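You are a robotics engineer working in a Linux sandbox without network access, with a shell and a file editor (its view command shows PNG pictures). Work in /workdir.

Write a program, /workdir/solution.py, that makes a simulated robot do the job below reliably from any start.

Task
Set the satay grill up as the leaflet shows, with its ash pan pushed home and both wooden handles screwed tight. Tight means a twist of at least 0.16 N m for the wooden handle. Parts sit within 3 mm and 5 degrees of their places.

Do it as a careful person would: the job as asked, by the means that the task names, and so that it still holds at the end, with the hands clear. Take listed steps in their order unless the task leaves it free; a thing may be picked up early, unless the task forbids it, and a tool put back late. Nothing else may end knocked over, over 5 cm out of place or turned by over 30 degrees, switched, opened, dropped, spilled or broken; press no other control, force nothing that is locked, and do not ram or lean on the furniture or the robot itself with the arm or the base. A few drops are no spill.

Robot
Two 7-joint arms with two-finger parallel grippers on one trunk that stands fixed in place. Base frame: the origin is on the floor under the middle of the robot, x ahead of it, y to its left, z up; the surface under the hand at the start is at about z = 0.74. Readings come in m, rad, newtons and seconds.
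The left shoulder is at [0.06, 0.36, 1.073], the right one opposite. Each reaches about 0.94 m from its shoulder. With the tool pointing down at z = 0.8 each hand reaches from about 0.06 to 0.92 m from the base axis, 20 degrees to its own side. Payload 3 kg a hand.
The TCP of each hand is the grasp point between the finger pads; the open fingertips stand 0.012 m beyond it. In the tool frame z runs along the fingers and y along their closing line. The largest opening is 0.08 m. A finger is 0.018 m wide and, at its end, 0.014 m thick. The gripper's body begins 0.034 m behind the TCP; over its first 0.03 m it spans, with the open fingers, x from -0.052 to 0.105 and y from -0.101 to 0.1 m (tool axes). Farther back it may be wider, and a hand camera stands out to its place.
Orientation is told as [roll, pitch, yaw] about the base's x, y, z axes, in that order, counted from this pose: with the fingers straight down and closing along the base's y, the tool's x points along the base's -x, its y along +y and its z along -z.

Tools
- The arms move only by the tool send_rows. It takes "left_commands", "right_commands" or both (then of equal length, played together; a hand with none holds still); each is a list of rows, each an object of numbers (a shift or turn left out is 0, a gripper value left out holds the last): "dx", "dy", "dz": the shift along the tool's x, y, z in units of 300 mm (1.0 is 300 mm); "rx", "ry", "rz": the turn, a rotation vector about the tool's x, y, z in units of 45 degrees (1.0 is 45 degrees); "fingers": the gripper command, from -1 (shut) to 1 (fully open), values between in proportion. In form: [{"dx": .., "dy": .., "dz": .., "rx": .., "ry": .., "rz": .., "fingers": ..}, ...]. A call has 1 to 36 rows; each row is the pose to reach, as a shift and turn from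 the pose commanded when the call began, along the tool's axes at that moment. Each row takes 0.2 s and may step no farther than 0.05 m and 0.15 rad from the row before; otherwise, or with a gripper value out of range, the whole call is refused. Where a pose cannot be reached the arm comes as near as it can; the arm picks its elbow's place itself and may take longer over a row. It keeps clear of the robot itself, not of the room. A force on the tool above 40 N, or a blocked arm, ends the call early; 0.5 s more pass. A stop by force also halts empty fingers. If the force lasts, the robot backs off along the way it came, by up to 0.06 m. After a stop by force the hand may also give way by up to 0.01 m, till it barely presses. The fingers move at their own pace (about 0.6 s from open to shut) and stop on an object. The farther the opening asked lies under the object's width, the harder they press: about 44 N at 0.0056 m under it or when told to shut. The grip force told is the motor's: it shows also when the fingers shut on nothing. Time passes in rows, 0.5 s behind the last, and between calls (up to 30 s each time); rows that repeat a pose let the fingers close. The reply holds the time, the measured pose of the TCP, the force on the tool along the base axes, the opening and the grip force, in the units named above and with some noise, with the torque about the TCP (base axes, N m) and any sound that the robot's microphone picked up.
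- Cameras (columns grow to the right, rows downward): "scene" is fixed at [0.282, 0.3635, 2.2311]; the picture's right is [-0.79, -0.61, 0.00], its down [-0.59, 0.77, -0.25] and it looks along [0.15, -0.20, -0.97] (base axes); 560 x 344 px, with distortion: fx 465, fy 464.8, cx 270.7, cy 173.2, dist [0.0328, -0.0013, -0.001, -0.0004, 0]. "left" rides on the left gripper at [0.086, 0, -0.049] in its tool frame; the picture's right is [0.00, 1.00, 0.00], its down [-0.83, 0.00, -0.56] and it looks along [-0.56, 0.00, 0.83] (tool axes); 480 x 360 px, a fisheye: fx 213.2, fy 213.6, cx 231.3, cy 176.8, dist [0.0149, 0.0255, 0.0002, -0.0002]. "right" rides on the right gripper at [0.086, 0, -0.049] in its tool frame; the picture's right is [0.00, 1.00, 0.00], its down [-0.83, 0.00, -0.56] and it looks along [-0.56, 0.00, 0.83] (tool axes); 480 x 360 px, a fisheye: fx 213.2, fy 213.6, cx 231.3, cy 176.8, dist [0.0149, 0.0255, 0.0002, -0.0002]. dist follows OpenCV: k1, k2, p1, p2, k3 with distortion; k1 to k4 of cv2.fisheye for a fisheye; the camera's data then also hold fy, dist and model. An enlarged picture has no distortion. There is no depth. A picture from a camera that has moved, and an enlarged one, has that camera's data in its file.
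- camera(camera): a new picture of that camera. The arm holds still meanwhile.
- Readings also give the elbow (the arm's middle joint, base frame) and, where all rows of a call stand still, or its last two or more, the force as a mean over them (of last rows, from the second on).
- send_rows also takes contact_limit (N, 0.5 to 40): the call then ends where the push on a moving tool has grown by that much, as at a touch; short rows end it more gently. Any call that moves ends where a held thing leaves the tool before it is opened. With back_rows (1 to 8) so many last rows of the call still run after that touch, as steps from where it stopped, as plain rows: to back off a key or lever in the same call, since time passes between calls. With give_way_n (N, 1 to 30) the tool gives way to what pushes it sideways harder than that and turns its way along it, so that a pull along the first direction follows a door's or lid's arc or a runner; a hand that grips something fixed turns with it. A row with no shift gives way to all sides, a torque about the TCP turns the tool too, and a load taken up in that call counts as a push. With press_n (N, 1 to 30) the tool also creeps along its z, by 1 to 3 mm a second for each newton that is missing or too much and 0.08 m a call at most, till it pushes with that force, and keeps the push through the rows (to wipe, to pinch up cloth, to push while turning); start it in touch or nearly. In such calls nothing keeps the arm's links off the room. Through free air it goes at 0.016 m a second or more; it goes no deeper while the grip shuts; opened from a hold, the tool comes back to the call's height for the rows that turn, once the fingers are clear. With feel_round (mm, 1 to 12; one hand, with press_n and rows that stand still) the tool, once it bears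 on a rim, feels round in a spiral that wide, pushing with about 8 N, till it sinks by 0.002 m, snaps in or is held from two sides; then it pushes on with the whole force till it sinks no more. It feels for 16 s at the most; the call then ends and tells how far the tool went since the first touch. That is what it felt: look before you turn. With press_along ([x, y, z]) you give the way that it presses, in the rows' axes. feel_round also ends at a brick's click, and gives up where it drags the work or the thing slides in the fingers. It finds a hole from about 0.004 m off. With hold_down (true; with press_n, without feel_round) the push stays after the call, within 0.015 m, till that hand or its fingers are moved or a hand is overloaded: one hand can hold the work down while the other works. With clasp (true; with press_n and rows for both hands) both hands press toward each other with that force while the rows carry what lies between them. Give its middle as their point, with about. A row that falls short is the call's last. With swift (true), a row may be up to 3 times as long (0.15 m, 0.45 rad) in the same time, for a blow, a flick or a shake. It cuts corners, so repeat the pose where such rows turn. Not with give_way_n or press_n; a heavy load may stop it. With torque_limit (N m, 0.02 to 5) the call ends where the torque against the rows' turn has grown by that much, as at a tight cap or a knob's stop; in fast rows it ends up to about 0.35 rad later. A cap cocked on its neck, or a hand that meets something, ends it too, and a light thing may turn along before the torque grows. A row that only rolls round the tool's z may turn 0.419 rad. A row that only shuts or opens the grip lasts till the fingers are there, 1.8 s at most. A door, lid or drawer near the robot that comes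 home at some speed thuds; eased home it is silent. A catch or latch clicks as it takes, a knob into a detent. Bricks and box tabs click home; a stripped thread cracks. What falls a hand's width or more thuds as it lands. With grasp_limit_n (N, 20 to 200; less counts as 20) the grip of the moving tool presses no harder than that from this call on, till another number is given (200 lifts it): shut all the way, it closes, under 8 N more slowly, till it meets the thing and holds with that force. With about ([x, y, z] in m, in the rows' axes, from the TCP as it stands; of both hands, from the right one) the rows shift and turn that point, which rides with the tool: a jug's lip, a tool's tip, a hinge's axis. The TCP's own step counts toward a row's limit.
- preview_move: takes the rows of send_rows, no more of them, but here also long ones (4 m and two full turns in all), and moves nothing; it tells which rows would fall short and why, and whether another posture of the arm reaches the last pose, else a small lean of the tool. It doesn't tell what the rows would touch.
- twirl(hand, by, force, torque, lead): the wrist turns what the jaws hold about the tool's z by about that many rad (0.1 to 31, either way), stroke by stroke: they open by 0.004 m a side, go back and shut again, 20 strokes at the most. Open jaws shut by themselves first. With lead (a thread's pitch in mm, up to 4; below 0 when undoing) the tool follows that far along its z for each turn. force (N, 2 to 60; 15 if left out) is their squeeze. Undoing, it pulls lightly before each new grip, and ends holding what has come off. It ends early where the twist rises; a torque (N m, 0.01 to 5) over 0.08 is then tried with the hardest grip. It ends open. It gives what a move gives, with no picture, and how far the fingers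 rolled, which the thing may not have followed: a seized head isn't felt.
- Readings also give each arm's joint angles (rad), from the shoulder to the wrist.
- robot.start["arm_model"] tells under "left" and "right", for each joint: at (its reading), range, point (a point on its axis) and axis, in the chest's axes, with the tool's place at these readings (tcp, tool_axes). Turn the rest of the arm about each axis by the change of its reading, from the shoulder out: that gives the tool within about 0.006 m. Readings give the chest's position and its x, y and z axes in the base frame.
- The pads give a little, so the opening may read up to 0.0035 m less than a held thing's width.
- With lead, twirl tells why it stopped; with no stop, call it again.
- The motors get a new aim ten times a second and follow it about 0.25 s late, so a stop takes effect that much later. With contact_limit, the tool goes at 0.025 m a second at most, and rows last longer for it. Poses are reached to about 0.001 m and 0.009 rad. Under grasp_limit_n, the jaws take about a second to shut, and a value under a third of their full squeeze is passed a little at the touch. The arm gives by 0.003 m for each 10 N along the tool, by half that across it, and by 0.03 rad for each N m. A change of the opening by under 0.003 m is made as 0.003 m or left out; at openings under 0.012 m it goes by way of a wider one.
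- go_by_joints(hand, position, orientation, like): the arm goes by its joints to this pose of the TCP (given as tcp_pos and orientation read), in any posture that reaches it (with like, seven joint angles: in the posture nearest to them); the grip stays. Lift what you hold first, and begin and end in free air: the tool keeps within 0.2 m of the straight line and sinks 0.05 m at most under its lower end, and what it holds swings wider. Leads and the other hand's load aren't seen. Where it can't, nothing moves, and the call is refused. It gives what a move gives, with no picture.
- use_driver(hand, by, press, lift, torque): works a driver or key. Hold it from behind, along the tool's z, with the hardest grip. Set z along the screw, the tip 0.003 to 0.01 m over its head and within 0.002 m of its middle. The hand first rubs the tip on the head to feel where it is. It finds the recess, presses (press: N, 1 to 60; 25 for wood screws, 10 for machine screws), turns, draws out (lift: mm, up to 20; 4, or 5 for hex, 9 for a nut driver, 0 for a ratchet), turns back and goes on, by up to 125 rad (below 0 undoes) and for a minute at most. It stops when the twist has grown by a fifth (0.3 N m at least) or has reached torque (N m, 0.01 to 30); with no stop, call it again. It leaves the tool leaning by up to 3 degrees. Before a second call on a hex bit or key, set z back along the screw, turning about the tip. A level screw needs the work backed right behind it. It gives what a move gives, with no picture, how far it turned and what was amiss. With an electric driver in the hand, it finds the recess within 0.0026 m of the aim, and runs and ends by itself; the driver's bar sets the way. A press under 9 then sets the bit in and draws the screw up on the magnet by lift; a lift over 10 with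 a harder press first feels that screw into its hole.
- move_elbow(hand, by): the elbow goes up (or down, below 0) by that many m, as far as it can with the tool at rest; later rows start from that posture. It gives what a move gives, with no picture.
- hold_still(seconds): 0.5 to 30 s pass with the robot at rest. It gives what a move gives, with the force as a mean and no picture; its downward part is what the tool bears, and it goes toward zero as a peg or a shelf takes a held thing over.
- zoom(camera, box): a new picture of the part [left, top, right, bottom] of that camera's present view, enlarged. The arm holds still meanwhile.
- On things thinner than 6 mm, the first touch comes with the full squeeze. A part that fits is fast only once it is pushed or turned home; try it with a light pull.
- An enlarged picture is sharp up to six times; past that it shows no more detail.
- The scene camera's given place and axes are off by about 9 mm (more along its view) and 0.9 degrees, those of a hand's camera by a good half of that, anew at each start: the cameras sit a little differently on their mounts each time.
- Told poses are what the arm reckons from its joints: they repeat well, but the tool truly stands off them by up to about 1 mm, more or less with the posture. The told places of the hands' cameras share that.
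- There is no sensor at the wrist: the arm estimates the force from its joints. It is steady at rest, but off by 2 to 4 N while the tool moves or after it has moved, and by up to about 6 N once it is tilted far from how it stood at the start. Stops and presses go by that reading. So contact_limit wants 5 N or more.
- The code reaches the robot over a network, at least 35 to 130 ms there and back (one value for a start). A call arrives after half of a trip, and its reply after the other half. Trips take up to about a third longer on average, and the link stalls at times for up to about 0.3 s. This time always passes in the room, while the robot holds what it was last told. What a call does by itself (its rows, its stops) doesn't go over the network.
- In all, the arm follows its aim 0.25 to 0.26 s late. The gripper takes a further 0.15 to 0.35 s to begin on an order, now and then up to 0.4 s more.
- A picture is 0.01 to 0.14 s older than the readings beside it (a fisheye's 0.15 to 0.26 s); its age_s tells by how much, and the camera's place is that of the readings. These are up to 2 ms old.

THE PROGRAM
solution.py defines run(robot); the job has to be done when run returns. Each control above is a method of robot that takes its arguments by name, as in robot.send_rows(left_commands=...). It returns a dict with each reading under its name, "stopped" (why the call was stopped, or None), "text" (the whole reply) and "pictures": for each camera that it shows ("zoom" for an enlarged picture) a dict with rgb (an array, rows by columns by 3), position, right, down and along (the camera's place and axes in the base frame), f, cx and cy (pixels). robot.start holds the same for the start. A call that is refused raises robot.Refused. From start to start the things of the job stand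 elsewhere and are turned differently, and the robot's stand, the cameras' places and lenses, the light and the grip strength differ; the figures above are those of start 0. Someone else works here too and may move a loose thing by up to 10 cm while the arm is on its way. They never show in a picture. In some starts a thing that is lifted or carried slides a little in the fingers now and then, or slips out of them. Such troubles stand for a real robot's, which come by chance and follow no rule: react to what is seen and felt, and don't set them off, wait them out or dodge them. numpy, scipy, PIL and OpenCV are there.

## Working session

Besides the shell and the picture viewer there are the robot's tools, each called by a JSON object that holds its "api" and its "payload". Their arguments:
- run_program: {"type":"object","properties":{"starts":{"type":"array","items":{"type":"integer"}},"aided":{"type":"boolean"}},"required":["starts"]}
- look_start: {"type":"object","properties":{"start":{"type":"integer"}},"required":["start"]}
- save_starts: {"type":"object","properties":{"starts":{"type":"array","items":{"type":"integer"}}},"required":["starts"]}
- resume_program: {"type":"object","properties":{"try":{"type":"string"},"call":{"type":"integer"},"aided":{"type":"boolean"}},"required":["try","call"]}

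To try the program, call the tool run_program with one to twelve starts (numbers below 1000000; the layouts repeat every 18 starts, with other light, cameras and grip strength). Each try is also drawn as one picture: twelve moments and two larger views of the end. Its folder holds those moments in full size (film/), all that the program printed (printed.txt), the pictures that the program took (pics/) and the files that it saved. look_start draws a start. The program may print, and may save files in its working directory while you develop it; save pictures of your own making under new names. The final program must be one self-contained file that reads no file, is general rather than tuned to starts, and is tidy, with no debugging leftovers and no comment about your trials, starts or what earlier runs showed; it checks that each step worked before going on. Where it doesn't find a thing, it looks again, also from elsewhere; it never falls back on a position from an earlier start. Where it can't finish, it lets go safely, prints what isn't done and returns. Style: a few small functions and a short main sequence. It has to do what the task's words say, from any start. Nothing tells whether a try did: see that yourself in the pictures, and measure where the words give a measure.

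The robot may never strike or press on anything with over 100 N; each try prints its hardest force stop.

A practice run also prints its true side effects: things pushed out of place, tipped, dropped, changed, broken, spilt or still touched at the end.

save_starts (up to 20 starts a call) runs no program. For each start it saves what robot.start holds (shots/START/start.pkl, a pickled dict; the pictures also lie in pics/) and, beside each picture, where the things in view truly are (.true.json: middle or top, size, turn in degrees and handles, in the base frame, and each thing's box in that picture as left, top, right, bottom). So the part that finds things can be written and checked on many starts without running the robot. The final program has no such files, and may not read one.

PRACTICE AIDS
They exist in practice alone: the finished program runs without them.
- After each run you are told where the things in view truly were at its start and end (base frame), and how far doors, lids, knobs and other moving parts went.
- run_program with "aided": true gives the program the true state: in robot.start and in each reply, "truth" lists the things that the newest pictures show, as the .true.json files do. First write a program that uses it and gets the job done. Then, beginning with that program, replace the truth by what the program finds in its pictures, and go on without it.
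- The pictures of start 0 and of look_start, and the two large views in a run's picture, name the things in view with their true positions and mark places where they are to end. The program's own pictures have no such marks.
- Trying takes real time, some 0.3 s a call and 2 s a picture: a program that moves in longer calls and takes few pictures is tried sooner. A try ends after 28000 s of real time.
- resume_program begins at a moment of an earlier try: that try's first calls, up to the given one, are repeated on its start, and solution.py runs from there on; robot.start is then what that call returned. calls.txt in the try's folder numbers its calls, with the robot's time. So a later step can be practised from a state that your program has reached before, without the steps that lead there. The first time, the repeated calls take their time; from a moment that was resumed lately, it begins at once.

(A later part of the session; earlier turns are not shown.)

View /workdir/pics/a.png

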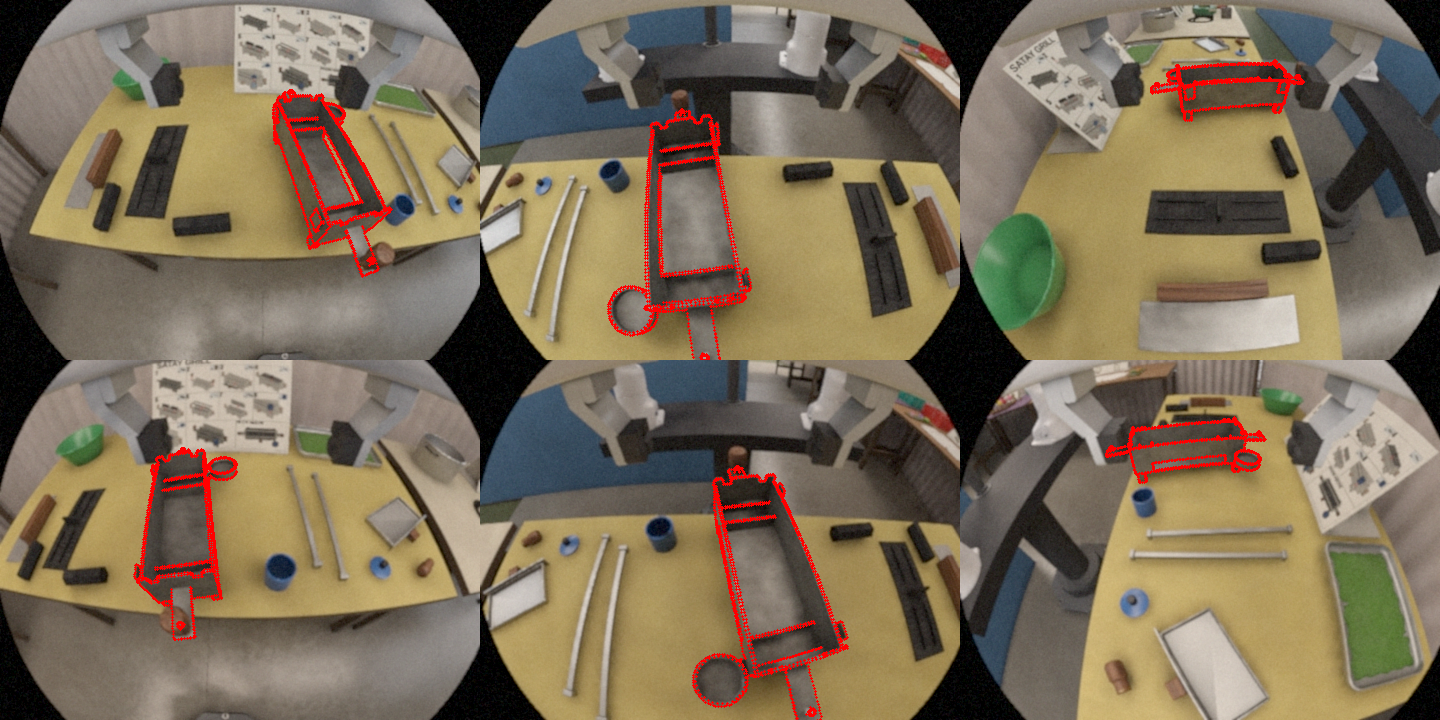

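```bash
cd /workdir && ls src dev && wc -l src/*.py dev/*.py && cat mk.sh && cat src/a_*.py src/b_*.py
```

```text
dev:
body_survey.py
cal.pkl
cal2.pkl
cal3.pkl
dims.py
dims2.py
dims3.py
dims4.py
he.npy
he2.npy
lay.py
load.py
log.py
m1.py
m2.py
refine.py
show0.py
t_col.py
t_ik.py
tri.py
world0.pkl
world1.pkl
world10.pkl
world11.pkl
world12.pkl
world13.pkl
world14.pkl
world15.pkl
world16.pkl
world17.pkl
world2.pkl
world3.pkl
world4.pkl
world5.pkl
world6.pkl
world7.pkl
world8.pkl
world9.pkl

src:
a_geometry.py
b_shapes.py
c_vision.py
d_finding.py
e_arms.py
f_planning.py
g_steps.py
h_main.py
   168 src/a_geometry.py
   132 src/b_shapes.py
   145 src/c_vision.py
   167 src/d_finding.py
   185 src/e_arms.py
   329 src/f_planning.py
   350 src/g_steps.py
    20 src/h_main.py
    23 dev/body_survey.py
    71 dev/dims.py
    20 dev/dims2.py
    46 dev/dims3.py
    41 dev/dims4.py
    29 dev/lay.py
   119 dev/load.py
    85 dev/log.py
    38 dev/m1.py
    14 dev/m2.py
    34 dev/refine.py
     8 dev/show0.py
    29 dev/t_col.py
    20 dev/t_ik.py
    57 dev/tri.py
  2130 total
#!/bin/bash
# mk.sh [try call] : development build;  mk.sh final : clean build
cd /workdir
if [ "$1" = final ]; then cat src/[a-h]_*.py > solution.py; exit; fi
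cat src/[a-h]_*.py > solution.py
if [ -n "$1" ]; then echo "RESUME = ('$1', $2)" >> solution.py; else echo "RESUME = None" >> solution.py; fi
cat dev/log.py >> solution.py
[ -f dev/extra.py ] && cat dev/extra.py >> solution.py
python -m py_compile solution.py
"""Sets the satay grill up as its leaflet shows.

Every part is known by its shape. The hand cameras find the parts and fit these shapes to
the edges in their pictures; a planner then picks a hand and a grasp that are in reach and
clear of everything else. Poses are 4x4 matrices in the base frame; lengths are in metres,
except in the shape tables, which are in millimetres.
"""
from contextlib import suppress
from dataclasses import dataclass
from functools import cache
from itertools import cycle, product

import cv2
import numpy as np
from numpy.linalg import inv, norm
from scipy.ndimage import gaussian_filter1d
from scipy.sparse.csgraph import dijkstra
from scipy.spatial import ConvexHull
from scipy.spatial.distance import cdist
from scipy.spatial.transform import Rotation

PI = np.pi
MM = 0.001
DEG = PI / 180
MM_AND_DEG = np.repeat([MM, DEG], 3)


class Trouble(Exception):
    """A step did not go as planned."""


# ---------------------------------------------------------------- poses and shapes

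def shift(x=0.0, y=0.0, z=0.0):
    pose = np.eye(4)
    pose[:3, 3] = x, y, z
    return pose


def turn(x=0.0, y=0.0, z=0.0):
    pose = np.eye(4)
    pose[:3, :3] = Rotation.from_rotvec([x, y, z]).as_matrix()
    return pose


def flat(x, y, z, yaw):
    return shift(x, y, z) @ turn(z=yaw)


def nudge(twist):
    return shift(*twist[:3]) @ turn(*twist[3:])


def twist_of(pose):
    return np.r_[pose[:3, 3], Rotation.from_matrix(pose[:3, :3]).as_rotvec()]


def yaw_of(pose):
    return np.arctan2(pose[1, 0], pose[0, 0])


def apply(pose, points):
    return points @ pose[..., :3, :3].swapaxes(-1, -2) + pose[..., None, :3, 3]


def dot(a, b):
    return (a * b).sum(-1, keepdims=True)


def unit(vectors):
    return vectors / (norm(vectors, axis=-1, keepdims=True) + 1e-9)


def gap(a, b):
    """The distance and the angle between two poses."""
    twist = twist_of(inv(a) @ b)
    return norm(twist[:3]), norm(twist[3:])


def between(a, b, count):
    """Poses at even steps on the straight way from a to b, with b as the last."""
    twist = twist_of(inv(a) @ b)
    return [a @ nudge(twist * i / count) for i in range(1, count + 1)]


def box(xs, ys, zs):
    return np.array(list(product(xs, ys, zs)), float)


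def prism(xs, outline):
    return np.array([(x, y, z) for x in xs for y, z in outline], float)


def lathe(*profile, sides=range(32)):
    angles = np.array(sides) * PI / 16
    return np.array([(r * np.cos(a), r * np.sin(a), z) for r, z in profile for a in angles])


def tube(*section):
    return [lathe(*section, sides=(i, i + 1)) for i in range(32)]


def mirrored(*solids, signs=(-1, 1, 1)):
    return [*solids, *(solid * signs for solid in solids)]


class Shape:
    """Convex solids, with sample points along their edges and all over their faces."""

    def __init__(self, solids, step=4):
        self.solids = [solid * MM for solid in solids]
        hulls = [ConvexHull(solid) for solid in self.solids]
        planes = [np.unique(hull.equations.round(7), axis=0) for hull in hulls]
        self.planes = np.vstack(planes)
        self.firsts = np.cumsum([0] + [len(p) for p in planes[:-1]])
        edges = np.array([edge for hull in hulls for edge in self.edges(hull, step * MM)])
        points, _, one, two = edges.transpose(1, 0, 2)
        bare = np.ones(len(edges), bool)
        for a, b in ((one, two), (two, one)):
            inward = a * (a * b).sum(1, keepdims=True) - b
            inward /= norm(inward, axis=1, keepdims=True)
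            bare &= self.distance(points + 0.2 * MM * (inward + a / 2)) > 0
        self.points, self.tangents, self.one, self.two = edges[bare].transpose(1, 0, 2)
        skin = np.vstack([self.points] + [self.skin(hull) for hull in hulls])
        self.cloud = skin[np.unique((skin / (6 * MM)).round(), axis=0, return_index=True)[1]]
        self.middle = (skin.min(0) + skin.max(0)) / 2
        self.radius = norm(skin - self.middle, axis=1).max()

    @staticmethod
    def edges(hull, step):
        normals = hull.equations[:, :3]
        for i, j in ((i, j) for i, others in enumerate(hull.neighbors) for j in others if i < j):
            if normals[i] @ normals[j] < 0.9999:
                a, b = hull.points[np.intersect1d(hull.simplices[i], hull.simplices[j])]
                count = max(1, round(norm(b - a) / step))
                for t in (np.arange(count) + 0.5) / count:
                    yield a + t * (b - a), (b - a) / norm(b - a), normals[i], normals[j]

    @staticmethod
    def skin(hull):
        points = [hull.points]
        for corners in hull.points[hull.simplices]:
            count = int(norm(corners - corners[[1, 2, 0]], axis=1).max() / (6 * MM)) + 1
            i, j = np.triu_indices(count + 1)
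            points.append(np.c_[i, j - i, count - j] @ corners / count)
        return np.vstack(points)

    def distance(self, points):
        """How far at least each point lies outside the shape (below 0: inside)."""
        heights = points @ self.planes[:, :3].T + self.planes[:, 3]
        return np.maximum.reduceat(heights, self.firsts, axis=1).min(1)

    def hides(self, points, eye, margin=0.0):
        """Whether the shape, grown by the margin, lies between each point and the eye."""
        here = points @ self.planes[:, :3].T + self.planes[:, 3] - margin
        rate = (eye - points) @ self.planes[:, :3].T + 1e-12
        enter = np.maximum.reduceat(np.where(rate < 0, -here / rate, 0), self.firsts, axis=1)
        leave = np.minimum.reduceat(np.where(rate > 0, -here / rate, 2), self.firsts, axis=1)
        return ((enter.clip(0) < leave) & (leave < 1)).any(1)

    def outline(self, eye):
        """The indices of the edge points that show from the eye."""
        one, two = (((eye - self.points) * n).sum(1) > 0 for n in (self.one, self.two))
        sharp = (self.one * self.two).sum(1) < 0.8
        shown = np.flatnonzero((one != two) | (one & sharp))
        lifted = self.points + 0.1 * MM * (self.one + self.two)
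        return shown[~self.hides(lifted[shown], eye)]



# ---------------------------------------------------------------- the parts and the hand

DOWN = turn(y=PI)


def place(x, y, z, yaw=0):
    return flat(x * MM, y * MM, z * MM, yaw * DEG)


class Grasp:
    """The tool's pose in a thing's frame, in mm and degrees: fingers down and closing along y,
    then turned by the yaw and tilted so that the hand's camera rises. The thing is that wide
    between the fingers. With a lean they come askew, and the thing rights itself in their grip."""

    def __init__(self, x, y, z, width, yaw=0, tilt=0, lean=0, cost=0.0, play=9):
        self.pose = place(x, y, z, yaw) @ DOWN @ turn(y=tilt * DEG)
        self.taking = self.pose @ turn(x=lean * DEG)
        self.width, self.opening, self.cost = width, max(round(width) + play, 14), cost


@dataclass(eq=False)
class Kind:
    """A kind of thing. Lengths are in mm and angles in degrees."""
    name: str
    shape: Shape
    colour: str                 # the stuff that it shows from all sides
    height: float               # ... at this height over the table
    rests: tuple = (shift(),)   # how it may rest on the table
    spin: int = 360             # after how much of a turn about its own z it is the same; 30 or less: round
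    grasps: tuple = ()
    seats: tuple = ()           # its places in the grill's frame
    entry: tuple = (0, 0, 25)   # from where it goes straight into its place

    @property
    def spins(self):
        return np.array([turn(z=angle * DEG) for angle in range(0, 360, self.spin)])

    def period_on(self, rest):
        """After how much of a turn on the table it looks the same, resting like that."""
        if abs(rest[2, 2]) < 0.9:
            return 360
        return self.spin if self.spin > 30 else 1


def tooth(a, b):
    return prism((137, 140), [(a, 105), (a, 113), (a + 3, 117), (b - 3, 117), (b, 113), (b, 105)])


# x runs along the grill, y from the ash pan's slot to the clips of the wind shield.
GRILL = Kind("grill", Shape([
    box((-140, 140), (-52, 52), (30.3, 33.5)),
    box((-137, 137), (49, 52), (33.5, 105)),
    box((-92, 92), (-52, -49), (56.3, 105)),
    *mirrored(
        box((92, 137), (-52, -49), (33.5, 105)),
        box((137, 140), (-52, 52), (33.5, 105)),
        tooth(-52, -36), tooth(-24, 24), tooth(36, 52),
        box((92, 95), (-49, 49), (33.5, 60.7)),
        box((129.5, 137), (-49, 49), (57, 60.7)),
        box((140, 212), (-14, 14), (76.5, 80)),
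        lathe((4, 80), (4, 92.8), (3, 94), sides=range(0, 32, 2)) + (197, 0, 0),
        box((118, 136), (37, 50.7), (0, 30.3)),
        box((118, 136), (-50.7, -37), (0, 30.3)),
        box((108, 130), (52, 60.4), (73, 76)),
        box((127.5, 130), (52, 58), (76, 100)),
        prism((108, 130), [(58, 76), (60.4, 76), (60.4, 106), (58, 100)])),
    box((118, 140), (-60, -52), (54.2, 57.4)),
    lathe((31.1, 54.2), (31.1, 57.4)) + (138, -88, 0),
    *(wall + (138, -88, 0) for wall in tube((27, 57.4), (28.3, 72), (31.1, 72), (31.1, 57.4)))]),
    "metal", 75)
RING = place(138, -88, 57.4)
HANDLE = Kind(
    "wooden handle", Shape([lathe((12, 0), (12, 18)), lathe((12, 18), (16, 24), (16, 46), (12.7, 52))], 2),
    "wood", 16, rests=(place(-26.5, 0, 16) @ turn(y=PI / 2), shift()), spin=30,
    grasps=[Grasp(0, 0, 38, 32)] + [Grasp(3 * side, 0, 35, 32, 0, side * tilt, cost=tilt / 200)
                                    for side in (-1, 1) for tilt in (60, 75, 90, 105, 120)],
    seats=[place(x, 0, 80) for x in (197, -197)], entry=(0, 0, 24))
PAN = Kind(
    "ash pan", Shape([box((-97.8, 97.8), (-2.5, 0), (0, 24.5)), box((-14, 14), (-28.2, -2.5), (2.5, 22)),
                      box((-88.2, 88.2), (0, 93.5), (0, 2.5)), *mirrored(box((85.7, 88.2), (2.5, 91), (2.5, 17))),
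                      *(box((-88.2, 88.2), (y, y + 2.5), (2.5, 17)) for y in (0, 91))]),
    "metal", 14, grasps=[Grasp(0, -19, 19, 28, 90, -28), Grasp(0, -19, 19, 28, -90, 28)],
    seats=[place(0, -52, 33.5)], entry=(0, -106, 3))
GRATE = Kind(
    "fire grate", Shape([box((-134, 134), (-46.5, 46.5), (0, 3)), box((-4, 4), (-23.2, 23.2), (3, 33.2)),
                         *mirrored(*(box((25, 117), (y - 1.5, y + 1.5), (3, 11.3)) for y in (18, -18)))]),
    "dark", 4, spin=180, grasps=[Grasp(0, 0, 23, 8, 90), Grasp(0, 0, 25, 8, 90, 15, cost=1)],
    seats=[place(0, 0, 61.2)], entry=(0, 0, 65))
LOG = Kind(
    "charcoal log", Shape([prism((-50, 50), [(-9.8, 0), (9.8, 0), (19.6, 17), (9.8, 34), (-9.8, 34), (-19.6, 17)])], 3),
    "dark", 17, spin=180,
    grasps=[Grasp(x, 0, 24.5, 39, 0, tilt, cost=(abs(x) + abs(tilt)) / 30, play=6)
            for x in (-20, 0, 20) for tilt in (-15, 0, 15)],
    seats=[place(x, 0, 64.8) for x in (71, -71)], entry=(0, 0, 52))
BAR = Kind(
    "skewer bar", Shape([box((-144.5, 144.5), (-4.8, 4.8), (4, 13.6)), *mirrored(box((144.5, 153), (-8.8, 8.8), (0, 17.6)))]),
    "metal", 11, spin=180,
    grasps=[Grasp(x, 0, 19.5 + abs(tilt) / 8, 10, 0, tilt, lean, (x / 45) ** 2 + (abs(tilt) + 2 * abs(lean)) / 12)
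            for x in (-50, -25, 0, 25, 50) for tilt in (-20, 0, 20) for lean in (-10, 0, 10)],
    seats=[place(0, y, 101.2) for y in (30, -30)], entry=(0, 0, 24))
SHIELD = Kind(
    "wind shield", Shape([box((-125, 125), (-1.8, 1.8), (0, 80))]), "metal", 60, rests=(), spin=180,
    grasps=[Grasp(x, 0, 70, 3.6, 0, tilt, cost=(x / 40) ** 2 + abs(tilt) / 40)
            for x in (-50, -25, 0, 25, 50) for tilt in (-20, 0, 20)],
    seats=[place(0, 55, 76)], entry=(0, 1.8, 40))
POT = Kind(
    "basting pot", Shape([lathe((26, 0), (26, 43)), *tube((23.5, 43), (23.5, 48), (26, 48), (26, 43))]), "blue", 32, spin=15,
    grasps=[Grasp(0, 0, 35, 52, 0, tilt, cost=abs(tilt) / 40) for tilt in (-20, 0, 20)], seats=[RING])
LID = Kind(
    "pot lid", Shape([lathe((19, 0), (21, 7)), lathe((26.3, 7), (26.3, 10)), lathe((7.9, 10), (7.9, 28), (6, 30))], 3),
    "blue", 9, spin=15, grasps=[Grasp(0, 0, 25 + abs(tilt) / 8, 16, 0, tilt, cost=abs(tilt) / 20) for tilt in (-20, 0, 20)],
    seats=[RING @ place(0, 0, 41)], entry=(0, 0, 18))
BLOCK = Kind("slotted block", Shape(mirrored(box((-80, 80), (3.5, 22), (0, 25)), signs=(1, -1, 1))), "wood", 20, spin=180)
LEAFLET_ORDER = [HANDLE, PAN, GRATE, LOG, BAR, SHIELD, POT, LID]
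FINGERTIPS = Shape(mirrored(prism((40.5, 49.4), [(9.1, -5.6), (9.1, 9.3), (-9.1, 12.8), (-9.1, -5.6)])[:, [1, 0, 2]],
                            signs=(1, -1, 1)), 2)


@cache
def hand_shape(opening):
    """The hand in the tool's frame, for an opening in whole millimetres."""
    y = opening / 2
    finger = [box((-9.5, 9.5), (y, y + 15), (-7, 12)),
              np.vstack([box((-9.5, 9.5), (y + 8, y + 15), (-7,)), box((-11, 11), (y + 15, y + 26), (-23, -34))])]
    return Shape([
        *mirrored(*finger, signs=(1, -1, 1)),
        np.vstack([box((-20, 20), (-101, 101), (-34,)), box((-32, 32), (-104, 104), (-125,))]),
        box((-55, -28), (-18, 18), (-83, -44)),
        prism((-17, 17), [(25, -85), (25, -98), (92, -84), (110, -69), (95, -45)])[:, [1, 0, 2]],
        lathe((50, -100), (50, -300), sides=range(0, 32, 4))], 8)
```

```bash
cd /workdir && cat src/c_*.py src/d_*.py
```

```text
# ---------------------------------------------------------------- pictures

GAMMA = 2.2


class View:
    """A picture from an arm's camera, and the hand that may hide things in it."""

    def __init__(self, picture, arm):
        self.picture, self.arm, self.told = picture, arm, camera_pose(picture)
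        self.hand, self.correction = (arm.hand, arm.pose), np.eye(4)
        self.image = cv2.GaussianBlur((picture["rgb"].astype(np.float32) + 25) ** GAMMA, (0, 0), 0.7)
        self.grain = np.median(steps_in(np.log(self.image))) + 0.01

    @property
    def pose(self):
        return self.correction @ self.told @ self.arm.mount_error

    def pixels(self, points):
        return project(self.picture, points)

    def inside(self, pixels):
        height, width = self.image.shape[:2]
        framed = ((pixels > 3) & (pixels < (width - 4, height - 4))).all(-1)
        return framed & (norm(pixels - (self.picture["cx"], self.picture["cy"]), axis=-1) < 1.12 * self.picture["f"])

    def sample(self, image, pixels):
        pixels = pixels.astype(np.float32)
        return cv2.remap(image, pixels, None, cv2.INTER_LINEAR, borderMode=cv2.BORDER_REPLICATE)

    def hidden(self, points, blocks):
        """Whether each point (camera frame) lies behind one of the given shapes."""
        result = np.zeros(len(points), bool)
        for shape, pose in blocks:
            into = inv(pose) @ self.pose
            result |= shape.hides(apply(into, points), into[:3, 3], 1 * MM)
        return result

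    def cover(self, mask, shape, pose, reach):
        """Clears the mask where the shape shows, grown by about that much."""
        points = apply(inv(self.pose) @ pose, shape.cloud)
        points = points[points[:, 2] > 0.025]
        for (u, v), depth in zip(self.pixels(points).round().astype(int), norm(points, axis=1)):
            cv2.circle(mask, (u, v), round(reach * self.picture["f"] / depth), 0, -1)


def camera_pose(picture):
    pose = shift(*picture["position"])
    axes = np.c_[picture["right"], picture["down"], picture["along"]]
    pose[:3, :3] = Rotation.from_matrix(axes).as_matrix()
    return pose


def project(picture, points):
    """The pixels of points that are given in the camera's frame, in a fisheye or an enlarged picture."""
    angle = np.arctan2(norm(points[..., :2], axis=-1, keepdims=True), points[..., 2:])
    if "dist" in picture:
        radius = angle * (1 + sum(k * angle ** (2 * i + 2) for i, k in enumerate(picture["dist"])))
    else:
        radius = np.tan(angle.clip(max=1.5))
    return unit(points[..., :2]) * radius * (picture["f"], picture.get("fy", picture["f"])) + (picture["cx"], picture["cy"])


def steps_in(colours):
    return norm(colours[:, 2:] - colours[:, :-2], axis=2)


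def edges_across(view, pixels, along, reach):
    """The edges on a line across each pixel: their ratings from 0 to 1 and their exact offsets."""
    line = pixels[:, None] + np.arange(-reach - 1, reach + 2)[:, None] * along[:, None, ::-1] * (1, -1)
    colours = sum(view.sample(view.image, line + k * along[:, None]) for k in (-2, 0, 2))
    step, contrast = steps_in(colours), steps_in(np.log(colours)) / view.grain
    left, right = np.roll(step, 1, 1), np.roll(step, -1, 1)
    peak = (step > left) & (step >= right)
    peak[:, [0, -1]] = False
    offsets = np.where(peak, (right - left) / (2 * (2 * step - left - right) + 1e-6), 0)
    return peak * contrast ** 2 / (contrast ** 2 + 14), offsets + np.arange(-reach, reach + 1)


def measure(shape, view, placing, blocks, x, reach):
    """For each edge point that shows: the edges across it, and how many pixels it moves
    across per unit of each unknown."""
    pose = placing(x, view)
    shown = shape.outline(inv(pose)[:3, 3])
    shown = shown[view.inside(view.pixels(apply(pose, shape.points[shown])))]
    shown = shown[~view.hidden(apply(pose, shape.points[shown]), blocks)]
    if not len(shown):
        return np.zeros((0, 2 * reach + 1)), np.zeros((0, 2 * reach + 1)), np.zeros((0, len(x)))
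    points = shape.points[shown]
    pixels = view.pixels(apply(pose, points))
    along = unit(view.pixels(apply(pose, points + 0.1 * MM * shape.tangents[shown])) - pixels)
    moves = [view.pixels(apply(placing(x + step, view), points)) - pixels for step in np.eye(len(x)) * 0.01]
    return *edges_across(view, pixels, along, reach), (moves * along[:, ::-1] * (1, -1)).sum(-1).T / 0.01


def search_edges(peaks, slopes):
    """A shrinking random search for the change of the unknowns that meets the most edges."""
    random, size, reach = np.random.default_rng(0), slopes.shape[1], peaks.shape[1] // 2
    mean, spread = np.zeros(size), np.eye(size)
    rows = np.arange(len(peaks))
    for _ in range(10):
        width = np.sqrt(((slopes @ spread) * slopes).sum(1).mean())
        smooth = gaussian_filter1d(peaks, max(0.7, width / 6), axis=1, mode="constant")
        tries = np.vstack([mean, random.multivariate_normal(mean, spread, 500)])
        columns = np.clip((tries @ slopes.T).round().astype(int) + reach, 0, 2 * reach)
        best = tries[np.argsort(-smooth[rows, columns].mean(1))[:25]]
        mean, spread = best[:8].mean(0), 0.7 * np.cov(best.T) + 0.2 * spread
    return mean


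def fit(sights, size):
    """Fits shapes to the edges in pictures. A sight is a shape, a view, placing(x, view) and what
    may hide the shape. The placing is the shape's pose in the camera's frame for unknowns x, each
    expected within about 1. Gives x and the share of the edges that were found."""
    x, share = np.zeros(size), 0.0
    for reach, width in [(60, None), (6, 2.0), (5, 1.2), (4, 0.8), (4, 0.8)]:
        peaks, offsets, slopes = map(np.vstack, zip(*(measure(*sight, x, reach) for sight in sights)))
        if len(peaks) < 12:
            return x, 0.0
        if width is None:
            few = slice(None, None, 1 + len(peaks) // 1200)
            x = search_edges(peaks[few], slopes[few])
            continue
        change = np.zeros(size)
        for _ in range(6):
            weights = peaks * np.exp(-0.5 * ((offsets - (slopes @ change)[:, None]) / width) ** 2)
            normal = slopes.T @ (slopes * weights.sum(1)[:, None]) + 4 * np.eye(size)
            change = np.linalg.solve(normal, slopes.T @ (weights * offsets).sum(1) - 4 * x)
        x, share = x + change, (weights.max(1) > 0.25).mean()
    return x, share


def fit_pose(shape, pose, views, axes, spread, blocks=()):
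    """Fits a pose that may be off by about the spread: mm along and degrees about the axes."""
    free = np.diag(spread * MM_AND_DEG)[np.array(spread) > 0]

    def moved(x):
        return axes @ nudge(x @ free) @ inv(axes) @ pose

    def placing(x, view):
        return inv(view.pose) @ moved(x)

    x, share = fit([(shape, view, placing, [view.hand, *blocks]) for view in views], len(free))
    return moved(x), share


# ---------------------------------------------------------------- finding things

TABLE = 0.74
CELL = 3 * MM
CORNER = np.array([0.15, -0.85])
CELLS = CORNER + CELL * np.indices((360, 620)).transpose(1, 2, 0)


@dataclass(eq=False)
class Thing:
    """A thing and its pose; seat is its place in the grill's frame once it is fitted."""
    kind: Kind
    pose: np.ndarray
    seat: np.ndarray = None

    @property
    def body(self):
        return self.kind.shape, self.pose

    @property
    def middle(self):
        return apply(self.pose, self.kind.shape.middle)[0]


def on_table(pose):
    return flat(*pose[:2, 3], TABLE, yaw_of(pose))


def ramp(values, start, end):
    return np.clip((values - start) / (end - start), 0, 1)


def plane_at(height, cells=CELLS):
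    return np.dstack([cells, np.full(cells.shape[:2], TABLE + height * MM)])


def colours_in(view):
    """How much each pixel looks like each stuff, judged against the table's own colour."""
    light = np.log(cv2.GaussianBlur(view.picture["rgb"].astype(np.float32), (0, 0), 0.8) + 8)
    tint = light - light[..., 1:2] * np.float32([1, 0, 1])
    if view.arm.table_tint is None:
        pixels = view.pixels(apply(inv(view.pose), plane_at(0)[110:240:3, 110:490:3]))
        view.arm.table_tint = np.median(view.sample(tint, pixels)[view.inside(pixels)], 0)
    red, bright, blue = (tint - view.arm.table_tint).transpose(2, 0, 1)
    colours = {"table": ramp(blue, 0.22, 0.1) * ramp(abs(red), 0.16, 0.08),
               "wood": ramp(red + blue / 4, 0.09, 0.17) * ramp(red, -0.02, 0.06),
               "blue": ramp(blue - red, 0.75, 0.95) * ramp(blue, 0.45, 0.6)}
    colours["metal"] = 1 - sum(colours.values()).clip(max=1)
    colours["dark"] = colours["metal"] * ramp(bright, -0.6, -1.0)
    return colours


def footprint(shape, pose):
    """The cells that the shape covers, in a square with the pose's place in its middle."""
    half = int(norm(apply(pose, shape.cloud)[:, :2], axis=1).max() / CELL) + 6
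    image = np.zeros((8 * half + 4, 8 * half + 4), np.float32)
    for solid in shape.solids:
        corners = (apply(pose, solid)[:, 1::-1] / CELL + half + 0.5) * 4
        cv2.fillConvexPoly(image, cv2.convexHull(corners.astype(np.int32)), 1)
    return cv2.resize(image, None, fx=0.25, fy=0.25, interpolation=cv2.INTER_AREA)


def disc(radius):
    return cv2.getStructuringElement(cv2.MORPH_ELLIPSE, (2 * radius + 1, 2 * radius + 1))


class Overview:
    """The table from above, put together from many views. What is known is struck out."""

    def __init__(self, views):
        self.views = views
        self.colours = [colours_in(view) for view in views]
        self.masks = [view.inside(np.indices(view.image.shape[1::-1]).T).astype(np.float32, order="C") for view in views]
        for view, mask in zip(views, self.masks):
            view.cover(mask, *view.hand, 8 * MM)
        bare = cv2.erode((self.level(0, "table")[0] > 0.6).astype(np.uint8), disc(2))
        outline = max(cv2.findContours(bare, cv2.RETR_EXTERNAL, cv2.CHAIN_APPROX_SIMPLE)[0], key=len)
        self.top = cv2.fillConvexPoly(0 * bare, cv2.boxPoints(cv2.minAreaRect(outline)).astype(np.int32), 1)

    def strike(self, thing):
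        for view, mask in zip(self.views, self.masks):
            view.cover(mask, *thing.body, 4 * MM)

    def level(self, height, *colours):
        """For each cell at that height: the share of the views that show each colour there."""
        points, sums = plane_at(height), 0
        for view, mask, shown in zip(self.views, self.masks, self.colours):
            near = apply(inv(view.pose), points).astype(np.float32)
            layers = np.dstack([mask * shown[colour] for colour in colours] + [mask])
            weight = ramp(norm(near, axis=-1, keepdims=True), 0.85, 0.35) ** 2
            sums = sums + weight * view.sample(layers, view.pixels(near))
        return ((sums[..., :-1] + 0.01) / (sums[..., -1:] + 0.02)).astype(np.float32).transpose(2, 0, 1)

    def guesses(self, kind, count):
        """For each way to rest: where the footprint best matches the kind's colour, with table round it."""
        stuff, table = self.level(kind.height, kind.colour, "table")
        stuff, table = stuff ** 3 * self.top, np.maximum(1 - (1 - table) ** 3, 1 - self.top)
        for rest in kind.rests:
            poses = [turn(z=yaw * DEG) @ rest for yaw in range(0, kind.period_on(rest), 3)]
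            scores = []
            for pose in poses:
                inner = footprint(kind.shape, pose)
                rim = cv2.dilate(inner, disc(4)) - cv2.dilate(inner, disc(1))
                scores.append(cv2.filter2D(stuff, -1, inner / inner.sum()) * cv2.filter2D(table, -1, rim / rim.sum()))
            best, which = np.max(scores, 0), np.argmax(scores, 0)
            for _ in range(count):
                i, j = np.unravel_index(best.argmax(), best.shape)
                yield shift(*CELLS[i, j], TABLE) @ poses[which[i, j]], best[i, j]
                cv2.circle(best, (j, i), 7, 0, -1)

    def find(self, kind, others):
        """The best match for a thing of that kind that rests on the table, if there is one."""
        found = []
        for pose, score in self.guesses(kind, 3):
            for guess in (pose, reversed_end_for_end(kind, pose))[:1 + (kind.period_on(pose) == 360)]:
                fitted, share = fit_resting(kind, guess, self.views, others)
                found.append((share * score ** 0.5, share, fitted))
        rating, share, pose = max(found, key=lambda item: item[0])
        return Thing(kind, pose) if share > 0.45 and rating > 0.28 else None

    def heaps(self):
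        """Heights (mm) to keep over the other things on the table. They may rise toward the back;
        the widest one, the leaflet, does so steeply."""
        table = self.level(0, "table")[0]
        doubtful, covered = (cv2.morphologyEx(self.top * (table < limit), cv2.MORPH_OPEN, disc(3)) for limit in (0.55, 0.25))
        labels = cv2.connectedComponents(doubtful)[1] * covered
        outlines = [cv2.convexHull(cv2.findNonZero(np.uint8(labels == label))) for label in np.unique(labels)[1:]]
        heights = np.zeros(table.shape)
        for rank, outline in enumerate(sorted(outlines, key=lambda outline: -np.ptp(outline[..., 0]))):
            inside = cv2.fillConvexPoly(0 * covered, outline, 1)
            depth = inside.cumsum(0) * CELL / MM
            heights = np.maximum(heights, inside * (25 + 0.4 * depth if rank else 12 + 2 * depth))
        return heights.clip(max=280)


def reversed_end_for_end(kind, pose):
    pivot = shift(*apply(pose, kind.shape.cloud).mean(0))
    return pivot @ turn(z=PI) @ inv(pivot) @ pose


def fit_resting(kind, pose, views, others, slack=4):
    """Fits a thing that keeps its height and may be off by some millimetres."""
    spread = (slack, slack, 0, 0, 0, (kind.period_on(pose) > 1) * min(8, slack * MM / kind.shape.radius / DEG))
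    axes = shift(*apply(pose, kind.shape.middle)[0])
    return fit_pose(kind.shape, pose, views, axes, spread, [other.body for other in others])


def calibrate(views, grill):
    """Fits the grill and the open fingertips together with how each camera sits on its hand."""
    arms = list(dict.fromkeys(view.arm for view in views))
    spreads = np.array([(4, 4, 1, 0, 0, 1.5)] + [(3.5, 3.5, 6, 0.35, 0.35, 0.35)] * len(arms)) * MM_AND_DEG

    def poses(x):
        return [nudge(twist) for twist in x.reshape(-1, 6) * spreads]

    def tool_placing(x, view):
        return inv(view.arm.mount @ poses(x)[1 + arms.index(view.arm)])

    def grill_placing(x, view):
        return inv(view.told @ poses(x)[1 + arms.index(view.arm)]) @ grill @ poses(x)[0]

    x, share = fit([(GRILL.shape, view, grill_placing, [view.hand]) for view in views]
                   + [(FINGERTIPS, view, tool_placing, []) for view in views], spreads.size)
    change, *errors = poses(x)
    return on_table(grill @ change), share, dict(zip(arms, errors))
```

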